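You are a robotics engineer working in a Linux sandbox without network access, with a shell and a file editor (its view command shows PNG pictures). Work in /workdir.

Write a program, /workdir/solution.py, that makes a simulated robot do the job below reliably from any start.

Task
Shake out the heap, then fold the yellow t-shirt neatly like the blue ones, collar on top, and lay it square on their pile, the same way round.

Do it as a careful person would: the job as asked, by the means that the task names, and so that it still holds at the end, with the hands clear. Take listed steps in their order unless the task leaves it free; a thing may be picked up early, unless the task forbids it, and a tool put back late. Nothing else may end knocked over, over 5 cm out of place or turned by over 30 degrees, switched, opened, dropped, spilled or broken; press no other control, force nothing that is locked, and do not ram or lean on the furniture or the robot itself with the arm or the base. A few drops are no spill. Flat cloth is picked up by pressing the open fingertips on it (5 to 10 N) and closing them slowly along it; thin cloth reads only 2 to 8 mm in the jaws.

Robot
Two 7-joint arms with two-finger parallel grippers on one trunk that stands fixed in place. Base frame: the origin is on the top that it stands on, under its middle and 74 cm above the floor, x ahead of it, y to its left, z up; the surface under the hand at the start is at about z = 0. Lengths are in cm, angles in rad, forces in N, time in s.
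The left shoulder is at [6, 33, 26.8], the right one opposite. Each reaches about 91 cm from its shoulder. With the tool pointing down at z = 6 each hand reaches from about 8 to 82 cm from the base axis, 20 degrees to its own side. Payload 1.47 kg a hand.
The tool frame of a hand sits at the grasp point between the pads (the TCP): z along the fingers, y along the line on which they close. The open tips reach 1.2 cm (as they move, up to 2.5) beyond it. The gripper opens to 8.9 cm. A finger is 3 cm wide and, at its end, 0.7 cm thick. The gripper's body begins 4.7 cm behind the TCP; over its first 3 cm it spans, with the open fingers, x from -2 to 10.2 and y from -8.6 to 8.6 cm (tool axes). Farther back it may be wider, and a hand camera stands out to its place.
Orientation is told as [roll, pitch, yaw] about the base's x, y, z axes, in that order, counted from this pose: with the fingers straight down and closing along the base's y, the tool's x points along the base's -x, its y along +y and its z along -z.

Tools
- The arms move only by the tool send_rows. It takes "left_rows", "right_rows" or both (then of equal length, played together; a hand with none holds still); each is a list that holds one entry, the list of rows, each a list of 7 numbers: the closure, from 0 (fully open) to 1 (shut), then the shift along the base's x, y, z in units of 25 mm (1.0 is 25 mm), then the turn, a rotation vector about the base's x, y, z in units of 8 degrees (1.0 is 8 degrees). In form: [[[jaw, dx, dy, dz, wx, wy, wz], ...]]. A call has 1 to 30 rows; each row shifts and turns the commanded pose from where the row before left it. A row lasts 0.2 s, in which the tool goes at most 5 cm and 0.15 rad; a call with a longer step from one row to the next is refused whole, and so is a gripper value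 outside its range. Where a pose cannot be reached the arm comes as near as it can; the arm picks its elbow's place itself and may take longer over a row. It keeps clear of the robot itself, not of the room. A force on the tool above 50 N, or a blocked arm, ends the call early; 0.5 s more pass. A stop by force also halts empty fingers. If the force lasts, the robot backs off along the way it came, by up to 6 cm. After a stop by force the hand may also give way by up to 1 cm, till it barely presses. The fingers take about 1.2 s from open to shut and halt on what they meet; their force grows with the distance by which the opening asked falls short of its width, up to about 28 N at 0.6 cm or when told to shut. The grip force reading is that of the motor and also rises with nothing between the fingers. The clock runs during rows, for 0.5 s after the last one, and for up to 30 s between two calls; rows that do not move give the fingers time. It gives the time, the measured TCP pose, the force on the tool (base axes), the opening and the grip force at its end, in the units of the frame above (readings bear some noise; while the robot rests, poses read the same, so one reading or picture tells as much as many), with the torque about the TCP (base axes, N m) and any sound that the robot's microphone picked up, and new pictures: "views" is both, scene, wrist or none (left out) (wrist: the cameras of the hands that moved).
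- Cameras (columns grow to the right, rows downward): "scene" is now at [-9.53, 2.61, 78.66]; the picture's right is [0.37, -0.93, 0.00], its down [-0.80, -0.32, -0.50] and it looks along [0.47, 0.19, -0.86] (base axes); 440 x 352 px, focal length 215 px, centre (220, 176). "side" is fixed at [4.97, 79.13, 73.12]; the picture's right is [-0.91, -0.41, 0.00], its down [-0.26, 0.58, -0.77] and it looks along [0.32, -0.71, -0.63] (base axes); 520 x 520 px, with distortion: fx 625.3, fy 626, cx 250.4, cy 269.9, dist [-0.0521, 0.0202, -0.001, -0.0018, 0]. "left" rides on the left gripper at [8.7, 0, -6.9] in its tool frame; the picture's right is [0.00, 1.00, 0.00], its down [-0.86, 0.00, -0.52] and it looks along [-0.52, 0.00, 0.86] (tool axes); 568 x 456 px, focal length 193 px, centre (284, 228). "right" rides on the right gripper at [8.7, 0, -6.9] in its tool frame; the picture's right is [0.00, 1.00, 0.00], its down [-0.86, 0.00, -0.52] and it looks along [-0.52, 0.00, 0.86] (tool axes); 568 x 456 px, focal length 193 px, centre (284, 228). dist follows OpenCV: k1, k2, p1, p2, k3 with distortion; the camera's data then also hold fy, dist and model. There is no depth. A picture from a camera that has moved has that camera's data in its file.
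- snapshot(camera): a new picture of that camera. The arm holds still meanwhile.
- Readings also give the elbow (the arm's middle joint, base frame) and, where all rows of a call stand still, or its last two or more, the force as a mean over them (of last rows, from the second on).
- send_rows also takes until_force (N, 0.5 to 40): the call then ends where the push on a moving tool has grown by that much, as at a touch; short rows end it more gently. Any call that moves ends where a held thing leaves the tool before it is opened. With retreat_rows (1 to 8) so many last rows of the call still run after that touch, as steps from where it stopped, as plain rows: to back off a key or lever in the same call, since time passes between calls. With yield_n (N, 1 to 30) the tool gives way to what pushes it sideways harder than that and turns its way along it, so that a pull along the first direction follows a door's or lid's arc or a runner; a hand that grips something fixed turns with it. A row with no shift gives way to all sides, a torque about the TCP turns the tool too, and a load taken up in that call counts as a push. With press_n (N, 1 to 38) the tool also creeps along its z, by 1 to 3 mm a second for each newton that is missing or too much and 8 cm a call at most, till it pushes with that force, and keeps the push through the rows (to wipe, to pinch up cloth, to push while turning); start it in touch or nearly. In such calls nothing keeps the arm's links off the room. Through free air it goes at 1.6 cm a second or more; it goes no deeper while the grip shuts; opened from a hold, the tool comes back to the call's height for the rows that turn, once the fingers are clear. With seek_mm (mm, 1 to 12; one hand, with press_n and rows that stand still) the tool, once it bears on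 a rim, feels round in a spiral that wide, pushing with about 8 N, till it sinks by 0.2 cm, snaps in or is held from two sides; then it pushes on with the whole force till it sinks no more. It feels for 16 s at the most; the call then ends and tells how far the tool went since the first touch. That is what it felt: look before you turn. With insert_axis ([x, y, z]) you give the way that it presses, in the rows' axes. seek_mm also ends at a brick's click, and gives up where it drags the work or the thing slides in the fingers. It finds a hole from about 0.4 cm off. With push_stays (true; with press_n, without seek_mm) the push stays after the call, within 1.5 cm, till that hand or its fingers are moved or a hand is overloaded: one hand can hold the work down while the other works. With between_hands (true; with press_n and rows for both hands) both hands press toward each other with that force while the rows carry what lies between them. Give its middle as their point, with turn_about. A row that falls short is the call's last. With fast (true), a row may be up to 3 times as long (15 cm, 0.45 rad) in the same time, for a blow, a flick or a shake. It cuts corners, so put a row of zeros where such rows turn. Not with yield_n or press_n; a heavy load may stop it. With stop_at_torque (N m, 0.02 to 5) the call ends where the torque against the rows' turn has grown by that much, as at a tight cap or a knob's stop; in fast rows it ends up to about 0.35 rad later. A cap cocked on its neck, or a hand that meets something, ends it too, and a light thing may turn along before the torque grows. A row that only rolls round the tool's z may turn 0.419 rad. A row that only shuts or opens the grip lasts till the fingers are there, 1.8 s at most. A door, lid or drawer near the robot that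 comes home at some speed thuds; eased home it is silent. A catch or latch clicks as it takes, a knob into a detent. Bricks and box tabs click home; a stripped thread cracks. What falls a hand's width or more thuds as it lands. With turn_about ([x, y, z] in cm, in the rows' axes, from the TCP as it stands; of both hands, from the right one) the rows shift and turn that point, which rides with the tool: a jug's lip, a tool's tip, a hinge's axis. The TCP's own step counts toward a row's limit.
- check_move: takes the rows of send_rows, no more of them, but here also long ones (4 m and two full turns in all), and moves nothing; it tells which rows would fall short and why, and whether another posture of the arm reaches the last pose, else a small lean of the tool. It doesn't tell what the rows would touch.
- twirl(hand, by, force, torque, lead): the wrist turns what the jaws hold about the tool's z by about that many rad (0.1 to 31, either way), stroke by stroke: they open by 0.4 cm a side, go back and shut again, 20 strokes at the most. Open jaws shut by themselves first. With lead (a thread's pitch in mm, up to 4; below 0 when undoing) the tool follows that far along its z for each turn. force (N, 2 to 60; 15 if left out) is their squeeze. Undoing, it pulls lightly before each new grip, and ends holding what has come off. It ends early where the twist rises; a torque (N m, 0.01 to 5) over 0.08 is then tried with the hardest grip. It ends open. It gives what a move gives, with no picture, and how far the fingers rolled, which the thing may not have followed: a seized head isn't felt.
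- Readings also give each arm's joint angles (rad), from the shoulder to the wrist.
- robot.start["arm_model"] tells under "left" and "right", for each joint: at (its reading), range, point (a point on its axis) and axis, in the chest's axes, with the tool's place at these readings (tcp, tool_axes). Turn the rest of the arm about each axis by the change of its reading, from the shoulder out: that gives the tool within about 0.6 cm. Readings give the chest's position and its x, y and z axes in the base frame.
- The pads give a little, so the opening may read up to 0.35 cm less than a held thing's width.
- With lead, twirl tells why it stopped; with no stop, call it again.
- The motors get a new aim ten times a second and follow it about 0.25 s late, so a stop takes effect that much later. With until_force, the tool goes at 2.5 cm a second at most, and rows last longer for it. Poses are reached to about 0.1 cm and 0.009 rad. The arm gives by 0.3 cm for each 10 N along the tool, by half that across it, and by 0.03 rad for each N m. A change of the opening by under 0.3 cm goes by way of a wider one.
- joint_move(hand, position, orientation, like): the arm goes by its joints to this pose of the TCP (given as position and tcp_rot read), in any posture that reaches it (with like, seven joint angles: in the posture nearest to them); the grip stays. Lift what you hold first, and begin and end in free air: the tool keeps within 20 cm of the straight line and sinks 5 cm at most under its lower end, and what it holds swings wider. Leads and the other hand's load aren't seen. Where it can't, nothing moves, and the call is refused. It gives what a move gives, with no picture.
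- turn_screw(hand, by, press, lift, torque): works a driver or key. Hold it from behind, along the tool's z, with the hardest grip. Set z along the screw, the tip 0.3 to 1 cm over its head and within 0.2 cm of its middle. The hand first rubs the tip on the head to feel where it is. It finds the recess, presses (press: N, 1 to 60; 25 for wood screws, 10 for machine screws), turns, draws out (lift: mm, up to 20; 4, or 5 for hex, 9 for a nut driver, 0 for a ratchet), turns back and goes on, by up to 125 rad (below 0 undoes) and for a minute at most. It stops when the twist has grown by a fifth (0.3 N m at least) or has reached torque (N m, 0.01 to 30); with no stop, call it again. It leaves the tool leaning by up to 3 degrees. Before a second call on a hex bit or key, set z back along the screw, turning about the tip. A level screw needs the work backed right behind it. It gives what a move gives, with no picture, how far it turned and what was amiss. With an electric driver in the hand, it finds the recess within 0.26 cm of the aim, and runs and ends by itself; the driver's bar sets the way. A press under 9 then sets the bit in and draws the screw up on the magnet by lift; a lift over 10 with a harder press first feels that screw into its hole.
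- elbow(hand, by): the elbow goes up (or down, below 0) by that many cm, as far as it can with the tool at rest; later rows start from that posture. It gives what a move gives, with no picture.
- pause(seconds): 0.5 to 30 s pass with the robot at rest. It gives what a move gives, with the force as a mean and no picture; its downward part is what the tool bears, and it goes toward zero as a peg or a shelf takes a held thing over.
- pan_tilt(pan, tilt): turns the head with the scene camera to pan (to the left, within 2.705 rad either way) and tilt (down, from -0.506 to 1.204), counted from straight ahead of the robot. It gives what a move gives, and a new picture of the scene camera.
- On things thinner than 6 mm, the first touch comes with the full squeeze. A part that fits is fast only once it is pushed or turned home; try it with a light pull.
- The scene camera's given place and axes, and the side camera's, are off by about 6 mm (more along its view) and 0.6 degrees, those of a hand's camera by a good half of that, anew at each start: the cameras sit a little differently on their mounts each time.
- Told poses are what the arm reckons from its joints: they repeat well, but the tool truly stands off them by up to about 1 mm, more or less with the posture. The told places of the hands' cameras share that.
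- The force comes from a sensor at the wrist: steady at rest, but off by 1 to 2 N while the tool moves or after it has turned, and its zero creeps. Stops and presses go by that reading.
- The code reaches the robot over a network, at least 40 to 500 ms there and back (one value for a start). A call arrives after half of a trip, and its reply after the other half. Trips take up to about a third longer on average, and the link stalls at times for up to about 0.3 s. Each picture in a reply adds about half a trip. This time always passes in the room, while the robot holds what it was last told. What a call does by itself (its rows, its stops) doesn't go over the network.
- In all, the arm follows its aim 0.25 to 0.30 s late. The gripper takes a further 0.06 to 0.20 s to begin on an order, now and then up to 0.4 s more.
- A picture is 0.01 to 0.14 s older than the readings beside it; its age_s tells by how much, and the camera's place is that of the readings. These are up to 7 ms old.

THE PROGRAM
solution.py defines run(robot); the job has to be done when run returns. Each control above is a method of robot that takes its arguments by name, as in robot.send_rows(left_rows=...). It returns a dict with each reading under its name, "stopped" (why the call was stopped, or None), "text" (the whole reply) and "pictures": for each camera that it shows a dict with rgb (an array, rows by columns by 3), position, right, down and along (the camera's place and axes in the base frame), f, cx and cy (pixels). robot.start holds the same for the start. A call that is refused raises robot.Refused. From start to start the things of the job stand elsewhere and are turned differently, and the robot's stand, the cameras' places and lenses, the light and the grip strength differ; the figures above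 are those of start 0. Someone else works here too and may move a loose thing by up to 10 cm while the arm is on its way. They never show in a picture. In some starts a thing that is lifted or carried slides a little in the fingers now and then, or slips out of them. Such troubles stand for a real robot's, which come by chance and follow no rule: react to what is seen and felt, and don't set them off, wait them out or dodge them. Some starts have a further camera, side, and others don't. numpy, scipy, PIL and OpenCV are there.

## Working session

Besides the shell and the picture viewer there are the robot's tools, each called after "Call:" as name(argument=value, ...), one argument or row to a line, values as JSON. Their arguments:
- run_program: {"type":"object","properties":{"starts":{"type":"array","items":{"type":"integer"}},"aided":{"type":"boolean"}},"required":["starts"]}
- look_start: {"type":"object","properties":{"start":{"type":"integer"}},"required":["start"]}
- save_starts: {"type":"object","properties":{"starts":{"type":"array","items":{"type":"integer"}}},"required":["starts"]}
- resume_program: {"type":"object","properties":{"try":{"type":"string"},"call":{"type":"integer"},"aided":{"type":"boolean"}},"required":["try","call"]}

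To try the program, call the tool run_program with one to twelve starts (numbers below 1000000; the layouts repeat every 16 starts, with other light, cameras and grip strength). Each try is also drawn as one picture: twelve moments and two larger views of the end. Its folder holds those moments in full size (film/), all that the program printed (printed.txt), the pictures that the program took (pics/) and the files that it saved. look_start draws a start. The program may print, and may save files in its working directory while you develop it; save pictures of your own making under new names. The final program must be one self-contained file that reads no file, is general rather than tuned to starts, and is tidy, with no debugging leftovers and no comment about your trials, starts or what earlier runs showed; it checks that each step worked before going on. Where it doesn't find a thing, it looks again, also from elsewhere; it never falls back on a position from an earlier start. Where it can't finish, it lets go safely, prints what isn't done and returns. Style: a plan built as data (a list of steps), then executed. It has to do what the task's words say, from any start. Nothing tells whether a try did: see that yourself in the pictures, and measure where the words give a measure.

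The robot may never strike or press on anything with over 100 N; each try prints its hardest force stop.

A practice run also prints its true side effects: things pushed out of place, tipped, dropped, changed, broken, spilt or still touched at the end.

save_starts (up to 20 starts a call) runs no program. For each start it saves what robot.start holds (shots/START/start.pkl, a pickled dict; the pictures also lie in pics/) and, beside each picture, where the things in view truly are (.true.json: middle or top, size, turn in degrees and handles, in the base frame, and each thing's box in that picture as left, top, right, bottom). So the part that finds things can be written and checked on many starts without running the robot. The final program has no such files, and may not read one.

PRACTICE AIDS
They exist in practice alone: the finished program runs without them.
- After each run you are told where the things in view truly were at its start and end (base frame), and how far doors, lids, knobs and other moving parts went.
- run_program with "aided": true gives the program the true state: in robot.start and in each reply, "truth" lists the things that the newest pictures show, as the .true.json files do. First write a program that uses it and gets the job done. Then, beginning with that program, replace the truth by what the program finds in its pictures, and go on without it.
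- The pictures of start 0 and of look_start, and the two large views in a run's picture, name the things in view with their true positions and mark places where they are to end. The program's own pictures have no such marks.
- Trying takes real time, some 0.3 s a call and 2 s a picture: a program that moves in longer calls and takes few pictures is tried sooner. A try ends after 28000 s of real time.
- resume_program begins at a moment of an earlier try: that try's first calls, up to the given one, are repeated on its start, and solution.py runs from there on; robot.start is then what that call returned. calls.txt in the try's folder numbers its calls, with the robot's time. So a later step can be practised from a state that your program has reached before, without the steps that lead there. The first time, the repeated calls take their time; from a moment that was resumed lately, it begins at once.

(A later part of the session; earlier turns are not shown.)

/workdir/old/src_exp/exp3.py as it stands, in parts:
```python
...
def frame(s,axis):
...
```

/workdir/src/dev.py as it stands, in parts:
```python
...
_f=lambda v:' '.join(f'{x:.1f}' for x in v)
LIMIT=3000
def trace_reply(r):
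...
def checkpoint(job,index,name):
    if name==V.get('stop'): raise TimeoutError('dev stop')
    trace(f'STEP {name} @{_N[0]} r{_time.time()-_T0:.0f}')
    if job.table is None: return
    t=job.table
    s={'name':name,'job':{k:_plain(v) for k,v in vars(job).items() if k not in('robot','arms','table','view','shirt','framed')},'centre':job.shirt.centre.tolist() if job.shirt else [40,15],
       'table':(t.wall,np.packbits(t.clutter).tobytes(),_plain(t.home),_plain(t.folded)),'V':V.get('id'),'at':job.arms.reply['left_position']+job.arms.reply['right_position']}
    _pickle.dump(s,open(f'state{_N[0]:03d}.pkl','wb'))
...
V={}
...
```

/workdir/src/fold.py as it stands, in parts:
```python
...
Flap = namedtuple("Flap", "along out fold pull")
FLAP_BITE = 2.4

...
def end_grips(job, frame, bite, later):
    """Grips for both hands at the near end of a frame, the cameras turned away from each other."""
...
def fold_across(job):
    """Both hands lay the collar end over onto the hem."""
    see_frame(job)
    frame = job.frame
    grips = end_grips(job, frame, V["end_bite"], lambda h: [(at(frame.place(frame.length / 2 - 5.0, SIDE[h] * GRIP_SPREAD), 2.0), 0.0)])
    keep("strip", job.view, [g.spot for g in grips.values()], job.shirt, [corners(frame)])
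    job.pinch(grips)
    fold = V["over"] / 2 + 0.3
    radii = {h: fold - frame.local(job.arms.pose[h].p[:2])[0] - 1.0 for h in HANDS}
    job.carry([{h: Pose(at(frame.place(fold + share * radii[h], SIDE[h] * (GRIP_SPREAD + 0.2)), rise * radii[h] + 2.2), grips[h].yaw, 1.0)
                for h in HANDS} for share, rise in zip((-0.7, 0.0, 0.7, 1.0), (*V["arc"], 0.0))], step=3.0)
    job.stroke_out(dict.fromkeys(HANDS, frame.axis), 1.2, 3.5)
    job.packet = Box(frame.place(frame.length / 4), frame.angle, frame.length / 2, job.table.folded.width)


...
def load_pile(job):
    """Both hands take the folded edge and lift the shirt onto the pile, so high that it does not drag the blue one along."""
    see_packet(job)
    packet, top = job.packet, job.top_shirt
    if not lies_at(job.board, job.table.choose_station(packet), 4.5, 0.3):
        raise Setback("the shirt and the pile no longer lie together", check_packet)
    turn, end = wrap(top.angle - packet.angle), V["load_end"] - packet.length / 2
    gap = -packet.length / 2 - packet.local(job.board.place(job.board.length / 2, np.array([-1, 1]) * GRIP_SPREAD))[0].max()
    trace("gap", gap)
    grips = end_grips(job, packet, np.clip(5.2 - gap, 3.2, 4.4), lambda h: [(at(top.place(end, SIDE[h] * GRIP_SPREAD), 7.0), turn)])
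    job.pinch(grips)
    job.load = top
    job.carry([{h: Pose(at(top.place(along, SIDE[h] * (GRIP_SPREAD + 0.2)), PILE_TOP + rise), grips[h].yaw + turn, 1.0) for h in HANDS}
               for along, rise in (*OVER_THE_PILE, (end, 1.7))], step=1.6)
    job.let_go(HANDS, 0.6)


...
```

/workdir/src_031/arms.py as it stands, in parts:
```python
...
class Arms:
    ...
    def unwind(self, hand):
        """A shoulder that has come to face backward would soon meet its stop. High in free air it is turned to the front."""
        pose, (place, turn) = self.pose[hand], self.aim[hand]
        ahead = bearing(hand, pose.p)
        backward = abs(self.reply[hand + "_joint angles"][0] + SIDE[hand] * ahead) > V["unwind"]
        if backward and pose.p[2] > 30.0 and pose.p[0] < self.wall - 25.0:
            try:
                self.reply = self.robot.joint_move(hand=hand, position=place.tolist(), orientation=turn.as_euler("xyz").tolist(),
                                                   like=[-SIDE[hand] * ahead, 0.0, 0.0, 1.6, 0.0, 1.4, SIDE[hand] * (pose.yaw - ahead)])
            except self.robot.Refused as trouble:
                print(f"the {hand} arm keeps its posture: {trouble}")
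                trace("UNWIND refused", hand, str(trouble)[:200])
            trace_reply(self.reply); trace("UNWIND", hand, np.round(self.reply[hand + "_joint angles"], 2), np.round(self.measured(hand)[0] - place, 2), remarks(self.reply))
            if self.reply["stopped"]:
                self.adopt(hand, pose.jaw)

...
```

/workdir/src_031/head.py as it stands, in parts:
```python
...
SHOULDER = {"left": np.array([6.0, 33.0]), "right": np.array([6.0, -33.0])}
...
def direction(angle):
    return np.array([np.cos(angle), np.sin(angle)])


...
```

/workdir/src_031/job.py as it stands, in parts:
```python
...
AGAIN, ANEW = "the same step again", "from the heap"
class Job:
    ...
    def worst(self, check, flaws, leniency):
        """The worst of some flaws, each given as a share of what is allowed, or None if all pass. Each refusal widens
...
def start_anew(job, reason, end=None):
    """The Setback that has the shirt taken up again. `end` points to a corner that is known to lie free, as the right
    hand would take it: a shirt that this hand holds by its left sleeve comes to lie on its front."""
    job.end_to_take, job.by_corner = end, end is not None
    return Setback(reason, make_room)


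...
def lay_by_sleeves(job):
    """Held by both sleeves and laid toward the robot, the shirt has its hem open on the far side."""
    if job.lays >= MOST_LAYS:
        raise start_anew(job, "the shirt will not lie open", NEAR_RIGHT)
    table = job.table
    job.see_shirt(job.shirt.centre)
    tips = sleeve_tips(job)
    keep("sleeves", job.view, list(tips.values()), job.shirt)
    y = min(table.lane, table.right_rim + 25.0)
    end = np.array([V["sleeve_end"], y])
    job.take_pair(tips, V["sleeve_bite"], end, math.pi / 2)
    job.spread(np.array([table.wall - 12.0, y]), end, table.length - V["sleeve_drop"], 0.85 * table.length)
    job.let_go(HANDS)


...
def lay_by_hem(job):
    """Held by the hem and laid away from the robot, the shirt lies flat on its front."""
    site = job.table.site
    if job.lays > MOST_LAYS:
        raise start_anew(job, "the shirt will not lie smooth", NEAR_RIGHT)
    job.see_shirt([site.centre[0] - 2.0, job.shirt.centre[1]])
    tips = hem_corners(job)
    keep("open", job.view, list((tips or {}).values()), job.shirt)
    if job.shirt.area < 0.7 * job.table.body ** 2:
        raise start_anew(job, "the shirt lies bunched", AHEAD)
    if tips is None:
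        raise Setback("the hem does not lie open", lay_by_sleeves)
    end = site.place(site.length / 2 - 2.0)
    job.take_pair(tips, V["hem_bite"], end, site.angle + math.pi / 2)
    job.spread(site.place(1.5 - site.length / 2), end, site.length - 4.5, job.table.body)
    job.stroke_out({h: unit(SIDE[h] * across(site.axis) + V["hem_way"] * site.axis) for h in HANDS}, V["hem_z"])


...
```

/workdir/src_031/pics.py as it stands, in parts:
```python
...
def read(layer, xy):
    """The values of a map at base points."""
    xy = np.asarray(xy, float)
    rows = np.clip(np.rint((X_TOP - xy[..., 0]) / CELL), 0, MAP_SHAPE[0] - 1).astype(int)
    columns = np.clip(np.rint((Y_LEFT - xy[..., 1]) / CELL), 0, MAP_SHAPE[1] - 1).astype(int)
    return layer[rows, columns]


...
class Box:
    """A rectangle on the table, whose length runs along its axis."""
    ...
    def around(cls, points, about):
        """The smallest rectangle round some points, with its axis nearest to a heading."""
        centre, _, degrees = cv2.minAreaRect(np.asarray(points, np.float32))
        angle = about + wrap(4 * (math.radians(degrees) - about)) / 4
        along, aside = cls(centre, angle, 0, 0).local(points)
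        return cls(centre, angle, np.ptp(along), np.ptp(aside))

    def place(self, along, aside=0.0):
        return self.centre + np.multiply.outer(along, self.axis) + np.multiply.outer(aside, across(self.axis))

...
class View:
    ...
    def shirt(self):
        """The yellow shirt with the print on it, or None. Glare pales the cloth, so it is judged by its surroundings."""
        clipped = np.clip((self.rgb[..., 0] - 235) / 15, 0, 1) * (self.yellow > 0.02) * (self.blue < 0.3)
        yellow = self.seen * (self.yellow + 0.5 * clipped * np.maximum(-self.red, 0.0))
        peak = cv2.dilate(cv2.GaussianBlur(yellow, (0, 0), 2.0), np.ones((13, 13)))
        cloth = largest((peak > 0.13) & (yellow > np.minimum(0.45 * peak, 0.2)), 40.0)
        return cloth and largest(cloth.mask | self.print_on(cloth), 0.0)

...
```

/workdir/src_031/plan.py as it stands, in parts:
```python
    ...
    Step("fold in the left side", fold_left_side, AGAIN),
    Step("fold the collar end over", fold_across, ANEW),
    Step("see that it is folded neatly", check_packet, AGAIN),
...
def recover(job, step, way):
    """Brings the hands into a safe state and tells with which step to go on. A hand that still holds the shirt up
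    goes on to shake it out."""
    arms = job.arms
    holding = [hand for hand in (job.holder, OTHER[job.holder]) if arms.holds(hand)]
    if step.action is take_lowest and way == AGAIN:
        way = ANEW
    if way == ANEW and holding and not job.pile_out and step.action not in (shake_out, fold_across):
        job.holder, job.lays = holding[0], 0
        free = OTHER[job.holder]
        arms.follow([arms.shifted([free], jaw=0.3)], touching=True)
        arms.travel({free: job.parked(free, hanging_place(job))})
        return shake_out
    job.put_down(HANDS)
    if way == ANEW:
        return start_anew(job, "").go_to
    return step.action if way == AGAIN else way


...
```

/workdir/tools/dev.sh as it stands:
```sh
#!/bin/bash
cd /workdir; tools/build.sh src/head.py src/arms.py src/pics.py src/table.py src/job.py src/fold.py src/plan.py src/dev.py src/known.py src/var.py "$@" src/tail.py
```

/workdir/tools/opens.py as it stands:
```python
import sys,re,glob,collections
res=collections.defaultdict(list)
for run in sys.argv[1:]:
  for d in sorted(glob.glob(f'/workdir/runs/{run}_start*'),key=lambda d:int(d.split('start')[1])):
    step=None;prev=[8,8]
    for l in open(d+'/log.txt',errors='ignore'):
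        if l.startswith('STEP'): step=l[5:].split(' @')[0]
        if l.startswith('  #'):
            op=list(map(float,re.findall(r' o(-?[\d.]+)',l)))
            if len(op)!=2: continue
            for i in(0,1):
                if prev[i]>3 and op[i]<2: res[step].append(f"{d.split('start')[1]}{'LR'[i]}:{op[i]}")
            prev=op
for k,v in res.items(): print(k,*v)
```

```bash
cd /workdir && python3 - <<'E'
def sub(p,*pairs):
    s=open(p).read()
    for a,b in pairs:
        assert s.count(a)==1,(p,a,s.count(a))
        s=s.replace(a,b)
    open(p,'w').write(s)
sub('src/arms.py',('> V["unwind"]','> 1.9'))
sub('src/job.py',('V["sleeve_end"]','26.0'),('V["sleeve_bite"]','2.2'),('V["sleeve_drop"]','10.0'),('V["hem_bite"]','2.4'),('V["hem_way"]','0.3'),('V["hem_z"]','0.65'))
sub('src/fold.py',('V["end_bite"]','SHOULDER_BITE'),('FLAP_BITE = 2.4','FLAP_BITE, SHOULDER_BITE = 2.4, 3.4'),
 ('''    frame = job.frame
    grips = end_grips(job, frame, SHOULDER''','''    frame, strip = job.frame, Box.around(job.shirt.outline, job.frame.angle)
    flaw = job.worst("side", {"the strip is not drawn out": (frame.length - strip.length) / 2.0,
                              "the strip is not straight": (1.0 - job.shirt.area / strip.length / strip.width) / 0.12}, 0.12)
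    if flaw:
        raise start_anew(job, flaw)
    grips = end_grips(job, frame, SHOULDER'''),
 ('''    fold = V["over"] / 2 + 0.3
    radii = {h: fold - frame''','''    radii = {h: FOLD_LINE - frame'''),
 ('frame.place(fold + share * radii[h]','frame.place(FOLD_LINE + share * radii[h]'),
 ('for share, rise in zip((-0.7, 0.0, 0.7, 1.0), (*V["arc"], 0.0))]','for share, rise in ((-0.7, 0.27), (0.0, 0.38), (0.7, 0.24), (1.0, 0.0))]'),
 ('FLAP_BITE, SHOULDER_BITE = 2.4, 3.4','FLAP_BITE, SHOULDER_BITE, FOLD_LINE = 2.4, 3.4, 1.15'),
 ('V["load_end"]','2.4'))
sub('src/plan.py',('fold_across, ANEW','fold_across, AGAIN'),('step.action not in (shake_out, fold_across)','step.action is not shake_out'))
sub('src/dev.py',("LIMIT=3000","LIMIT=5400"),("    if job.table is None: return\n","    if job.table is None: return\n    if name=='pick up the heap' and V.get('first') is not None: job.end_to_take=direction(V.pop('first')); job.by_corner=False\n"))
E
cat > src/var.py <<'E'
DEFAULT={}
BY_START={48:{'first':0.0},50:{'first':1.3},52:{'first':2.6},54:{'first':3.9},57:{'first':5.1}}
E
python3 tools/known.py; tools/dev.sh; grep -n 'V\[' src/{arms,job,fold,plan,table,pics}.py; timeout 550 python3 tools/dry.py | grep -vE 'elbow|UNWIND|push|^pile|^hover|JUDGE|^flap|^side' | tail -12 | cut -c1-200
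```

```text
56
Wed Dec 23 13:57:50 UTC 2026
STEP fold the collar end over @220 r11
STEP see that it is folded neatly @228 r11
packet <57.3 1.5 -10.0deg 23.2x24.4> 0.918
STEP bring the pile up to it @230 r11
station <29.7 6.4 -10.0deg 28.0x22.9>
STEP lay it on the pile @239 r14
packet <57.3 1.5 -10.0deg 23.2x24.4> 0.918
gap 2.499999999999991
STEP see that it lies square on the pile @249 r14
  #262 r16 t641.0  L[29.9 6.1 46.5] F[0.
see that it lies square on the pile: test
cpu 16.250065326690674
```

Call:
run_program(
  starts=[48,49,50,51,52,53,54,55,56,57,58,60],
  aided=true,
)

```text
start 48: the program ran to its end; ended at 1199 s after 530 calls; force stops 0; side effects: wt tee is still touched; picture: runs/039_start48/film.png
truly, at the start (base frame, cm): yellow t-shirt middle [29.7, 24.7, 3.5], its own corners (two of the hem, then the upper outer ends) [[28.8, 29.5, 0.1], [30.7, 24.5, 0.1], [22.9, 15.1, 0.1], [25.2, 23.3, 0.1]], the middle of its top edge [26.5, 22.5, 5.8], 16% lying open; red link lead middle [44.8, -2.0, 0.3]; blue link lead middle [34.8, 0.0, 0.2]; red barrel plug middle [47.0, -9.3, 0.6], turned -176.0 degrees; red barrel plug middle [42.6, -9.3, 0.6], turned -3.0 degrees; blue barrel plug middle [37.0, -9.3, 0.6], turned 180.0 degrees; blue barrel plug middle [32.6, -9.3, 0.6], turned 0.0 degrees; white link lead middle [24.8, -2.5, 0.3]; white barrel plug middle [27.0, -9.3, 0.6], turned -175.0 degrees
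truly, at the end (base frame, cm): yellow t-shirt middle [51.0, 24.5, 1.7], its own corners (two of the hem, then the upper outer ends) [[40.3, 30.9, 0.2], [46.2, 28.2, 2.9], [66.1, 22.2, 1.5], [29.6, 26.1, 0.1]], the middle of its top edge [55.8, 23.2, 2.2], 29% lying open; blue link lead middle [34.8, 0.0, 0.2]; white link lead middle [24.8, -2.5, 0.3]; red link lead middle [44.8, -2.0, 0.3]; blue barrel plug middle [32.6, -9.3, 0.6], turned 0.0 degrees; white barrel plug middle [27.0, -9.3, 0.6], turned -175.0 degrees; blue barrel plug middle [37.0, -9.3, 0.6], turned 180.0 degrees; white barrel plug middle [22.6, -9.3, 0.6], turned -4.0 degrees; red barrel plug middle [42.6, -9.3, 0.6], turned -3.0 degrees; red barrel plug middle [47.0, -9.3, 0.6], turned -176.0 degrees
pick up the heap: the shirt is no longer where it was seen
lay it out by the sleeves: the collar does not lie free
see that it lies flat: the shirt lies with its front up
lay it out by the sleeves: the collar does not lie free
see that it lies flat: the shirt lies with its front up
lay it out by the sleeves: the collar does not lie free
lay it out by the sleeves: the collar does not lie free
lay it out by the sleeves: the collar does not lie free
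lay it out by the sleeves: the collar does not lie free
lay it flat by the hem: the left arm fell short

start 49: the program ran to its end; ended at 449 s after 158 calls; force stops 0; side effects: none; picture: runs/039_start49/film.png
truly, at the start (base frame, cm): yellow t-shirt middle [31.2, 6.6, 3.5], its own corners (two of the hem, then the upper outer ends) [[28.0, 10.3, 0.1], [32.1, 6.9, 0.1], [29.9, -5.1, 0.1], [27.9, 3.1, 0.1]], the middle of its top edge [29.5, 3.2, 5.8], 16% lying open; red link lead middle [39.8, -22.0, 0.3]; blue link lead middle [29.8, -20.0, 0.2]; red barrel plug middle [37.6, -29.3, 0.6], turned -3.0 degrees; red barrel plug middle [42.0, -29.3, 0.6], turned -176.0 degrees; blue barrel plug middle [32.0, -29.3, 0.6], turned 180.0 degrees; white link lead middle [19.8, -22.5, 0.3]; blue barrel plug middle [27.6, -29.3, 0.6], turned 0.0 degrees; white barrel plug middle [22.0, -29.3, 0.6], turned -176.0 degrees; white barrel plug middle [17.6, -29.3, 0.6], turned -4.0 degrees
truly, at the end (base frame, cm): yellow t-shirt middle [10.8, 61.7, 6.2], its own corners (two of the hem, then the upper outer ends) [[24.3, 61.3, 6.0], [20.4, 51.5, 6.3], [7.7, 56.5, 6.3], [9.1, 68.5, 6.0]], the middle of its top edge [21.1, 58.4, 5.6], 30% lying open; blue link lead middle [29.8, -20.0, 0.2]; red link lead middle [39.8, -22.0, 0.3]; blue barrel plug middle [32.0, -29.3, 0.6], turned 180.0 degrees; blue barrel plug middle [27.6, -29.3, 0.6], turned 0.0 degrees; red barrel plug middle [37.6, -29.3, 0.6], turned -3.0 degrees; folded blue t-shirt middle [12.2, 61.4, 4.0], turned -111.0 degrees; white link lead middle [19.8, -22.5, 0.3]; red barrel plug middle [42.0, -29.3, 0.6], turned -176.0 degrees; white barrel plug middle [22.0,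 -29.3, 0.6], turned -176.0 degrees; white barrel plug middle [17.6, -29.3, 0.6], turned -4.0 degrees; folded blue t-shirt middle [13.2, 61.6, 1.9], turned -113.0 degrees

start 50: the program ran to its end; ended at 486 s after 200 calls; force stops 0; side effects: none; picture: runs/039_start50/film.png
truly, at the start (base frame, cm): yellow t-shirt middle [29.2, -0.6, 3.5], its own corners (two of the hem, then the upper outer ends) [[25.1, 2.1, 0.1], [30.0, 0.0, 0.1], [31.3, -12.1, 0.1], [27.1, -4.8, 0.1]], the middle of its top edge [28.5, -4.4, 5.8], 16% lying open; red link lead middle [39.8, -27.0, 0.3]; blue link lead middle [29.8, -25.0, 0.2]; red barrel plug middle [42.0, -34.3, 0.6], turned -176.0 degrees; red barrel plug middle [37.6, -34.3, 0.6], turned -3.0 degrees; blue barrel plug middle [32.0, -34.3, 0.6], turned 180.0 degrees; blue barrel plug middle [27.6, -34.3, 0.6], turned 0.0 degrees; white link lead middle [19.8, -27.5, 0.3]; white barrel plug middle [22.0, -34.3, 0.6], turned -175.0 degrees
truly, at the end (base frame, cm): yellow t-shirt middle [13.0, 57.4, 6.3], its own corners (two of the hem, then the upper outer ends) [[26.3, 56.9, 5.9], [23.3, 48.5, 6.9], [9.6, 54.1, 5.6], [11.3, 65.6, 5.9]], the middle of its top edge [23.2, 54.0, 5.6], 30% lying open; blue link lead middle [29.8, -25.0, 0.2]; red link lead middle [39.8, -27.0, 0.3]; folded blue t-shirt middle [13.6, 56.8, 4.0], turned -108.0 degrees; white link lead middle [19.8, -27.5, 0.3]; blue barrel plug middle [32.0, -34.3, 0.6], turned 180.0 degrees; blue barrel plug middle [27.6, -34.3, 0.6], turned 1.0 degrees; red barrel plug middle [37.6, -34.3, 0.6], turned -3.0 degrees; folded blue t-shirt middle [14.6, 56.9, 1.9], turned -111.0 degrees; white barrel plug middle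 [22.0, -34.3, 0.6], turned -175.0 degrees; red barrel plug middle [42.0, -34.3, 0.6], turned -176.0 degrees
take its lowest corner: the shirt hangs too short for both hands

start 51: the program ran to its end; ended at 498 s after 189 calls; force stops 0; side effects: none; picture: runs/039_start51/film.png
truly, at the start (base frame, cm): yellow t-shirt middle [33.4, 0.5, 3.5], its own corners (two of the hem, then the upper outer ends) [[30.0, 4.1, 0.1], [34.3, 0.9, 0.1], [32.9, -11.2, 0.1], [30.4, -3.1, 0.1]], the middle of its top edge [31.9, -3.0, 5.8], 16% lying open; blue link lead middle [34.8, -25.0, 0.2]; white link lead middle [24.8, -27.5, 0.3]; red link lead middle [44.8, -27.0, 0.3]; blue barrel plug middle [32.6, -34.3, 0.6], turned 0.0 degrees; blue barrel plug middle [37.0, -34.3, 0.6], turned 180.0 degrees; white barrel plug middle [27.0, -34.3, 0.6], turned -175.0 degrees; red barrel plug middle [42.6, -34.3, 0.6], turned -3.0 degrees; white barrel plug middle [22.6, -34.3, 0.6], turned -4.0 degrees; red barrel plug middle [47.0, -34.3, 0.6], turned -176.0 degrees
truly, at the end (base frame, cm): yellow t-shirt middle [14.9, 66.6, 6.3], its own corners (two of the hem, then the upper outer ends) [[28.0, 63.8, 5.9], [25.2, 57.8, 6.1], [10.0, 62.1, 5.9], [14.2, 71.4, 5.5]], the middle of its top edge [23.8, 60.8, 5.7], 29% lying open; blue link lead middle [34.8, -25.0, 0.2]; white link lead middle [24.8, -27.5, 0.3]; folded blue t-shirt middle [15.7, 66.3, 4.0], turned -116.0 degrees; red link lead middle [44.8, -27.0, 0.3]; blue barrel plug middle [32.6, -34.3, 0.6], turned 0.0 degrees; blue barrel plug middle [37.0, -34.3, 0.6], turned 180.0 degrees; white barrel plug middle [27.0, -34.3, 0.6], turned -175.0 degrees; folded blue t-shirt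 middle [16.7, 66.8, 1.9], turned -119.0 degrees; white barrel plug middle [22.6, -34.3, 0.6], turned -4.0 degrees; red barrel plug middle [42.6, -34.3, 0.6], turned -3.0 degrees
see that it lies flat: the shirt is creased

start 52: the program ran to its end; ended at 823 s after 277 calls; force stops 0; side effects: none; picture: runs/039_start52/film.png
truly, at the start (base frame, cm): yellow t-shirt middle [29.8, 7.6, 3.5], its own corners (two of the hem, then the upper outer ends) [[27.0, 11.6, 0.1], [30.8, 7.8, 0.1], [27.4, -3.9, 0.1], [26.2, 4.4, 0.1]], the middle of its top edge [27.8, 4.3, 5.8], 16% lying open; red link lead middle [39.8, -22.0, 0.3]; blue link lead middle [29.8, -20.0, 0.2]; red barrel plug middle [37.6, -29.3, 0.6], turned -3.0 degrees; red barrel plug middle [42.0, -29.3, 0.6], turned -176.0 degrees; blue barrel plug middle [32.0, -29.3, 0.6], turned 180.0 degrees; blue barrel plug middle [27.6, -29.3, 0.6], turned 0.0 degrees; white link lead middle [19.8, -22.5, 0.3]; white barrel plug middle [22.0, -29.3, 0.6], turned -175.0 degrees; white barrel plug middle [17.6, -29.3, 0.6], turned -4.0 degrees
truly, at the end (base frame, cm): yellow t-shirt middle [9.5, 74.1, 6.3], its own corners (two of the hem, then the upper outer ends) [[22.3, 77.2, 6.1], [22.6, 70.5, 5.8], [9.1, 67.2, 5.9], [5.8, 80.4, 7.2]], the middle of its top edge [20.5, 74.1, 5.8], 28% lying open; blue link lead middle [29.8, -20.0, 0.2]; red link lead middle [39.8, -22.0, 0.3]; blue barrel plug middle [32.0, -29.3, 0.6], turned 180.0 degrees; blue barrel plug middle [27.6, -29.3, 0.6], turned 0.0 degrees; red barrel plug middle [37.6, -29.3, 0.6], turned -3.0 degrees; folded blue t-shirt middle [9.8, 74.0, 4.0], turned -89.0 degrees; white link lead middle [19.8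, -22.5, 0.3]; red barrel plug middle [42.0, -29.3, 0.6], turned -176.0 degrees; white barrel plug middle [22.0, -29.3, 0.6], turned -175.0 degrees; white barrel plug middle [17.6, -29.3, 0.6], turned -4.0 degrees; folded blue t-shirt middle [10.7, 74.4, 1.9], turned -92.0 degrees
see that it lies flat: the shirt lies with its front up
see that it lies flat: a side is drawn in

start 53: the program ran to its end; ended at 467 s after 194 calls; force stops 0; side effects: none; picture: runs/039_start53/film.png
truly, at the start (base frame, cm): yellow t-shirt middle [30.1, 0.8, 3.5], its own corners (two of the hem, then the upper outer ends) [[27.7, 5.1, 0.1], [31.1, 1.0, 0.1], [26.6, -10.3, 0.1], [26.3, -1.9, 0.1]], the middle of its top edge [27.8, -2.2, 5.8], 16% lying open; blue link lead middle [29.8, -25.0, 0.2]; red link lead middle [39.8, -27.0, 0.3]; red barrel plug middle [37.6, -34.3, 0.6], turned -3.0 degrees; blue barrel plug middle [32.0, -34.3, 0.6], turned 180.0 degrees; red barrel plug middle [42.0, -34.3, 0.6], turned -176.0 degrees; blue barrel plug middle [27.6, -34.3, 0.6], turned 0.0 degrees; white link lead middle [19.8, -27.5, 0.3]; white barrel plug middle [22.0, -34.3, 0.6], turned -176.0 degrees; white barrel plug middle [17.6, -34.3, 0.6], turned -4.0 degrees
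truly, at the end (base frame, cm): yellow t-shirt middle [6.7, 66.6, 6.2], its own corners (two of the hem, then the upper outer ends) [[19.6, 70.2, 5.8], [19.3, 62.5, 6.8], [6.5, 60.9, 5.9], [2.6, 72.6, 5.9]], the middle of its top edge [17.0, 65.9, 5.6], 30% lying open; blue link lead middle [29.8, -25.0, 0.2]; red link lead middle [39.8, -27.0, 0.3]; folded blue t-shirt middle [7.6, 66.3, 4.0], turned -93.0 degrees; white link lead middle [19.8, -27.5, 0.3]; blue barrel plug middle [32.0, -34.3, 0.6], turned 180.0 degrees; blue barrel plug middle [27.6, -34.3, 0.6], turned 0.0 degrees; red barrel plug middle [37.6, -34.3, 0.6], turned -3.0 degrees; folded blue t-shirt middle [8.5, 66.3, 1.9], turned -96.0 degrees; red barrel plug middle [42.0, -34.3, 0.6], turned -176.0 degrees; white barrel plug middle [22.0, -34.3, 0.6], turned -176.0 degrees
see that it lies flat: the shirt is creased

start 54: the program ran to its end; ended at 1331 s after 525 calls; force stops 2, the hardest at 50 N; side effects: none; picture: runs/039_start54/film.png
truly, at the start (base frame, cm): yellow t-shirt middle [30.6, 9.0, 3.5], its own corners (two of the hem, then the upper outer ends) [[27.8, 12.9, 0.1], [31.6, 9.2, 0.1], [28.4, -2.5, 0.1], [27.2, 5.8, 0.1]], the middle of its top edge [28.7, 5.7, 5.8], 16% lying open; red link lead middle [39.8, -17.0, 0.3]; blue link lead middle [29.8, -15.0, 0.2]; red barrel plug middle [37.6, -24.3, 0.6], turned -3.0 degrees; red barrel plug middle [42.0, -24.3, 0.6], turned -176.0 degrees; blue barrel plug middle [32.0, -24.3, 0.6], turned 180.0 degrees; blue barrel plug middle [27.6, -24.3, 0.6], turned 0.0 degrees; white link lead middle [19.8, -17.5, 0.3]; white barrel plug middle [22.0, -24.3, 0.6], turned -175.0 degrees; white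 barrel plug middle [17.6, -24.3, 0.6], turned -4.0 degrees
truly, at the end (base frame, cm): yellow t-shirt middle [12.4, 75.1, 6.2], its own corners (two of the hem, then the upper outer ends) [[23.2, 82.0, 6.1], [25.9, 74.9, 6.2], [13.2, 68.9, 5.9], [8.2, 77.2, 5.5]], the middle of its top edge [22.4, 78.6, 5.7], 29% lying open; blue link lead middle [30.3, -15.0, 0.2]; blue barrel plug middle [32.0, -24.3, 0.6], turned -1.0 degrees; blue barrel plug middle [27.6, -24.2, 0.6], turned -2.0 degrees; red barrel plug middle [37.6, -24.3, 0.6], turned -3.0 degrees; red link lead middle [39.8, -17.0, 0.3]; white barrel plug middle [22.0, -24.3, 0.6], turned -175.0 degrees; red barrel plug middle [42.0, -24.3, 0.6], turned -176.0 degrees; white link lead middle [19.8, -17.5, 0.3]; folded blue t-shirt middle [13.1, 75.9, 4.0], turned -67.0 degrees; white barrel plug middle [17.6, -24.3, 0.6], turned -4.0 degrees; folded blue t-shirt middle [13.9, 76.8, 1.9], turned -70.0 degrees
lay it flat by the hem: the hem does not lie open
lay it out by the sleeves: the cloth slipped out of the fingers
see that it lies square on the pile: the folded shirt is too wide or narrow
have the pile out of the way: stopped in row 6 (right hand): the held thing left the tool; the commanded pose is now the measured one
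have the pile out of the way: the shirt is no longer where it was seen
pick up the heap: stopped in row 2 (right hand): the force on the tool passed its limit at 50 N (the readings are from after the stop); the commanded pose is now the measured one
lay it out by the sleeves: the collar does not lie free
see that it lies flat: the shirt lies with its front up
put the pile back: stopped in row 9 (left hand): the force on the tool passed its limit at 50 N (the readings are from after the stop); the commanded pose is now the measured one
could not recover: stopped in row 3 (left hand): the held thing left the tool; the commanded pose is now the measured one

start 55: the program ran to its end; ended at 423 s after 158 calls; force stops 0; side effects: none; picture: runs/039_start55/film.png
truly, at the start (base frame, cm): yellow t-shirt middle [28.0, -2.5, 3.5], its own corners (two of the hem, then the upper outer ends) [[25.2, 1.4, 0.1], [29.0, -2.3, 0.1], [25.9, -14.0, 0.1], [24.6, -5.7, 0.1]], the middle of its top edge [26.1, -5.8, 5.8], 16% lying open; blue link lead middle [34.8, -30.0, 0.2]; red link lead middle [44.8, -32.0, 0.3]; blue barrel plug middle [37.0, -39.3, 0.6], turned 180.0 degrees; blue barrel plug middle [32.6, -39.3, 0.6], turned 0.0 degrees; red barrel plug middle [42.6, -39.3, 0.6], turned -3.0 degrees; white link lead middle [24.8, -32.5, 0.3]; white barrel plug middle [27.0, -39.3, 0.6], turned -175.0 degrees; red barrel plug middle [47.0, -39.3, 0.6], turned -176.0 degrees; white barrel plug middle [22.6, -39.3, 0.6], turned -4.0 degrees
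truly, at the end (base frame, cm): yellow t-shirt middle [12.9, 62.6, 6.2], its own corners (two of the hem, then the upper outer ends) [[23.1, 70.6, 5.5], [25.5, 64.1, 6.1], [16.8, 55.6, 6.1], [9.2, 66.3, 5.5]], the middle of its top edge [23.5, 65.3, 5.9], 29% lying open; blue link lead middle [34.8, -30.0, 0.2]; folded blue t-shirt middle [12.6, 62.8, 4.0], turned -70.0 degrees; white link lead middle [24.8, -32.5, 0.3]; folded blue t-shirt middle [13.4, 64.0, 1.9], turned -72.0 degrees; red link lead middle [44.8, -32.0, 0.3]

start 56: the program ran to its end; ended at 462 s after 180 calls; force stops 0; side effects: none; picture: runs/039_start56/film.png
truly, at the start (base frame, cm): yellow t-shirt middle [25.2, 34.9, 3.5], its own corners (two of the hem, then the upper outer ends) [[23.3, 39.4, 0.1], [26.2, 35.0, 0.1], [20.7, 24.1, 0.1], [21.1, 32.5, 0.1]], the middle of its top edge [22.6, 32.1, 5.8], 16% lying open; blue link lead middle [34.8, 10.0, 0.2]; blue barrel plug middle [37.0, 0.7, 0.6], turned 180.0 degrees; red barrel plug middle [42.6, 0.7, 0.6], turned -3.0 degrees; red link lead middle [44.8, 8.0, 0.3]; blue barrel plug middle [32.6, 0.7, 0.6], turned 0.0 degrees; red barrel plug middle [47.0, 0.7, 0.6], turned -176.0 degrees; white barrel plug middle [27.0, 0.7, 0.6], turned -176.0 degrees; white link lead middle [24.8, 7.5, 0.3]; white barrel plug middle [22.6, 0.7, 0.6], turned -4.0 degrees
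truly, at the end (base frame, cm): yellow t-shirt middle [15.6, 97.0, 6.3], its own corners (two of the hem, then the upper outer ends) [[28.0, 98.9, 6.3], [29.0, 92.8, 6.2], [14.5, 93.1, 6.5], [10.2, 102.0, 5.6]], the middle of its top edge [25.7, 95.9, 6.2], 30% lying open; folded blue t-shirt middle [16.8, 96.5, 4.0], turned -91.0 degrees; blue barrel plug middle [32.6, 0.7, 0.6], turned 0.0 degrees; white barrel plug middle [27.0, 0.7, 0.6], turned -176.0 degrees; blue barrel plug middle [37.0, 0.7, 0.6], turned -176.0 degrees; wiring chart middle [61.2, -30.0, 13.3], turned -90.0 degrees
see that it lies flat: the shirt is creased

start 57: the program ran to its end; ended at 896 s after 352 calls; force stops 2, the hardest at 50 N; side effects: none; picture: runs/039_start57/film.png
truly, at the start (base frame, cm): yellow t-shirt middle [25.0, 8.4, 3.5], its own corners (two of the hem, then the upper outer ends) [[21.8, 12.1, 0.1], [26.0, 8.7, 0.1], [24.0, -3.3, 0.1], [21.9, 4.8, 0.1]], the middle of its top edge [23.4, 4.9, 5.8], 16% lying open; red link lead middle [39.8, -22.0, 0.3]; blue link lead middle [29.8, -20.0, 0.2]; red barrel plug middle [37.6, -29.3, 0.6], turned -3.0 degrees; red barrel plug middle [42.0, -29.3, 0.6], turned -176.0 degrees; blue barrel plug middle [32.0, -29.3, 0.6], turned 180.0 degrees; blue barrel plug middle [27.6, -29.3, 0.6], turned 0.0 degrees; white link lead middle [19.8, -22.5, 0.3]; white barrel plug middle [22.0, -29.3, 0.6], turned -175.0 degrees; white barrel plug middle [17.6, -29.3, 0.6], turned -4.0 degrees
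truly, at the end (base frame, cm): yellow t-shirt middle [8.8, 74.8, 6.2], its own corners (two of the hem, then the upper outer ends) [[22.4, 74.4, 6.4], [21.3, 67.6, 6.0], [10.4, 72.7, 7.0], [4.7, 77.9, 5.5]], the middle of its top edge [18.7, 72.3, 5.6], 30% lying open; blue link lead middle [29.8, -20.0, 0.2]; red link lead middle [39.8, -22.0, 0.3]; blue barrel plug middle [32.0, -29.3, 0.6], turned 180.0 degrees; blue barrel plug middle [27.6, -29.3, 0.6], turned 0.0 degrees; red barrel plug middle [37.6, -29.3, 0.6], turned -3.0 degrees; folded blue t-shirt middle [10.3, 74.0, 4.0], turned -107.0 degrees; white link lead middle [19.8, -22.5, 0.3]; red barrel plug middle [42.0, -29.3, 0.6], turned -176.0 degrees; white barrel plug middle [22.0, -29.3, 0.6], turned -175.0 degrees; white barrel plug middle [17.6, -29.3, 0.6], turned -4.0 degrees; folded blue t-shirt middle [11.2, 74.0, 1.9], turned -109.0 degrees
take its lowest corner: the shirt hangs too short for both hands
take its lowest corner: the shirt hangs too short for both hands
lay it out by the sleeves: stopped in row 5 (right hand): the force on the tool passed its limit at 50 N (the readings are from after the stop); the commanded pose is now the measured one
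shake it out: the cloth slipped out of the fingers
pick up the heap: stopped in row 6 (left hand): the force on the tool passed its limit at 50 N (the readings are from after the stop); the commanded pose is now the measured one
see that it lies flat: the shirt lies with its front up

start 58: the program ran to its end; ended at 1105 s after 391 calls; force stops 0; side effects: none; picture: runs/039_start58/film.png
truly, at the start (base frame, cm): yellow t-shirt middle [35.4, 1.3, 3.5], its own corners (two of the hem, then the upper outer ends) [[33.3, 5.7, 0.1], [36.5, 1.4, 0.1], [31.4, -9.7, 0.1], [31.5, -1.3, 0.1]], the middle of its top edge [33.0, -1.6, 5.8], 17% lying open; red link lead middle [44.8, -27.0, 0.3]; blue link lead middle [34.8, -25.0, 0.2]; red barrel plug middle [42.6, -34.3, 0.6], turned -3.0 degrees; blue barrel plug middle [37.0, -34.3, 0.6], turned 180.0 degrees; red barrel plug middle [47.0, -34.3, 0.6], turned -176.0 degrees; blue barrel plug middle [32.6, -34.3, 0.6], turned 0.0 degrees; white link lead middle [24.8, -27.5, 0.3]; white barrel plug middle [27.0, -34.3, 0.6], turned -175.0 degrees; white barrel plug middle [22.6, -34.3, 0.6], turned -4.0 degrees
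truly, at the end (base frame, cm): yellow t-shirt middle [14.1, 64.6, 6.3], its own corners (two of the hem, then the upper outer ends) [[27.7, 63.0, 5.8], [22.7, 55.0, 6.6], [9.7, 60.3, 6.5], [13.2, 69.1, 5.7]], the middle of its top edge [23.6, 59.2, 5.7], 29% lying open; blue link lead middle [34.8, -25.0, 0.2]; white link lead middle [24.8, -27.5, 0.3]; red link lead middle [44.8, -27.0, 0.3]; blue barrel plug middle [32.6, -34.3, 0.6], turned 0.0 degrees; blue barrel plug middle [37.0, -34.3, 0.6], turned 180.0 degrees; white barrel plug middle [27.0, -34.3, 0.6], turned -175.0 degrees; folded blue t-shirt middle [14.5, 64.4, 4.0], turned -115.0 degrees; white barrel plug middle [22.6, -34.3, 0.6], turned -4.0 degrees; red barrel plug middle [42.6, -34.3, 0.6], turned -3.0 degrees
fold in the left side: the side is folded in too far
take its lowest corner: the shirt hangs too short for both hands
lay it out by the sleeves: the collar does not lie free
see that it lies flat: the shirt lies with its front up

start 60: the program ran to its end; ended at 406 s after 161 calls; force stops 0; side effects: none; picture: runs/039_start60/film.png
truly, at the start (base frame, cm): yellow t-shirt middle [25.8, 37.3, 3.5], its own corners (two of the hem, then the upper outer ends) [[24.5, 42.0, 0.1], [26.8, 37.2, 0.1], [19.8, 27.2, 0.1], [21.4, 35.5, 0.1]], the middle of its top edge [22.8, 34.9, 5.8], 17% lying open; red barrel plug middle [47.0, 0.7, 0.6], turned -176.0 degrees; red barrel plug middle [42.6, 0.7, 0.6], turned -3.0 degrees; red link lead middle [44.8, 8.0, 0.3]; blue barrel plug middle [37.0, 0.7, 0.6], turned 180.0 degrees; blue barrel plug middle [32.6, 0.7, 0.6], turned 0.0 degrees; blue link lead middle [34.8, 10.0, 0.2]; white barrel plug middle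 [27.0, 0.7, 0.6], turned -175.0 degrees; white link lead middle [24.8, 7.5, 0.3]; white barrel plug middle [22.6, 0.7, 0.6], turned -4.0 degrees; wiring chart middle [61.2, -30.0, 13.3], turned -90.0 degrees
truly, at the end (base frame, cm): yellow t-shirt middle [13.7, 99.2, 6.2], its own corners (two of the hem, then the upper outer ends) [[26.9, 97.8, 6.1], [23.1, 90.6, 6.0], [10.5, 91.9, 6.0], [10.8, 105.4, 5.5]], the middle of its top edge [23.2, 93.6, 5.7], 30% lying open; blue barrel plug middle [32.6, 0.7, 0.6], turned 179.0 degrees; blue barrel plug middle [37.0, 0.7, 0.6], turned 180.0 degrees; white barrel plug middle [27.0, 0.7, 0.6], turned -175.0 degrees; folded blue t-shirt middle [14.8, 99.2, 4.0], turned -112.0 degrees; wiring chart middle [61.2, -30.0, 13.3], turned -90.0 degrees; white barrel plug middle [22.6, 0.7, 0.6], turned -4.0 degrees
```

```bash
cd /workdir && python3 - <<'E'
import glob
from PIL import Image,ImageDraw
tiles=[]
for s in (49,50,51,52,53,54,55,56,57,58,60):
    f=sorted(glob.glob(f'runs/039_start{s}/v*_load.jpg'))[-1]
    im=Image.open(f).resize((460,460),Image.BICUBIC); ImageDraw.Draw(im).text((3,3),f'{s}',fill='white'); tiles.append(im)
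sheet=Image.new('RGB',(460*4,460*3))
for i,im in enumerate(tiles): sheet.paste(im,((i%4)*460,(i//4)*460))
sheet.save('view/a.png')
E
python3 /tmp/drag.py | grep ^039; python3 tools/opens.py 039 | grep 'collar end' | cut -c1-400; for d in runs/039_start*; do echo $d $(grep -E '^STEP' $d/log.txt | tail -1 | sed 's/.* r//'); done | tr '\n' ' '
```

```text
039/49 gap 1.69 top [0. 0. 0.] pre-off [-0.9  0.2] o 0.71 0.77  26.5x22.6
039/50 gap 2.03 top [0. 0. 0.] low [0. 0. 0.] pre-off [-1.   0.4] o 0.78 0.71  26.4x22.9
039/51 gap 2.50 top [ 0.  0. -1.] low [0. 0. 0.] pre-off [-0.9 -0.5] o 0.72 0.76  26.0x22.5
039/52 gap 2.30 top [0. 0. 0.] pre-off [-1.1 -0.7] o 0.79 0.68  25.8x22.3
039/53 gap 2.46 top [0. 0. 0.] pre-off [-0.9 -0.3] o 0.8 0.68  26.5x22.5
039/54 gap 1.92 top [0. 0. 0.] low [0. 0. 0.] pre-off [-0.9  0.2] o 0.76 0.76  26.8x23.5
039/55 gap 2.55 top [0. 0. 0.] pre-off [-0.9 -0.1] o 0.73 0.73  25.0x22.8
039/56 gap 2.30 pre-off [-0.9  0.2] o 0.8 0.76  26.4x22.9
039/57 gap 1.88 top [0. 0. 0.] low [0. 0. 0.] pre-off [-0.8 -0.3] o 0.77 0.77  26.8x22.8
039/58 gap 2.50 top [-0.1 -0.1 -1. ] low [0. 0. 0.] pre-off [-0.9 -0.5] o 0.76 0.71  25.8x22.8
039/60 gap 2.70 top [0. 0. 0.] pre-off [-0.9  0. ] o 0.72 0.75  26.7x23.3
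fold the collar end over 49L:0.24 49R:0.36 50L:0.37 50R:0.31 51L:0.32 51R:0.4 52L:0.24 52R:0.33 53L:0.4 53R:0.16 54L:0.48 54R:0.44 54L:0.23 54R:0.32 55L:0.73 55R:0.55 56L:0.32 56R:0.32 57L:0.24 57R:0.24 58L:0.27 58R:0.27 60L:0.24 60R:0.33
runs/039_start48 5362 runs/039_start49 1968 runs/039_start50 2392 runs/039_start51 2288 runs/039_start52 3383 runs/039_start53 2118 runs/039_start54 5038 runs/039_start55 1911 runs/039_start56 2078 runs/039_start57 3702 runs/039_start58 4326 runs/039_start60 1922 
```

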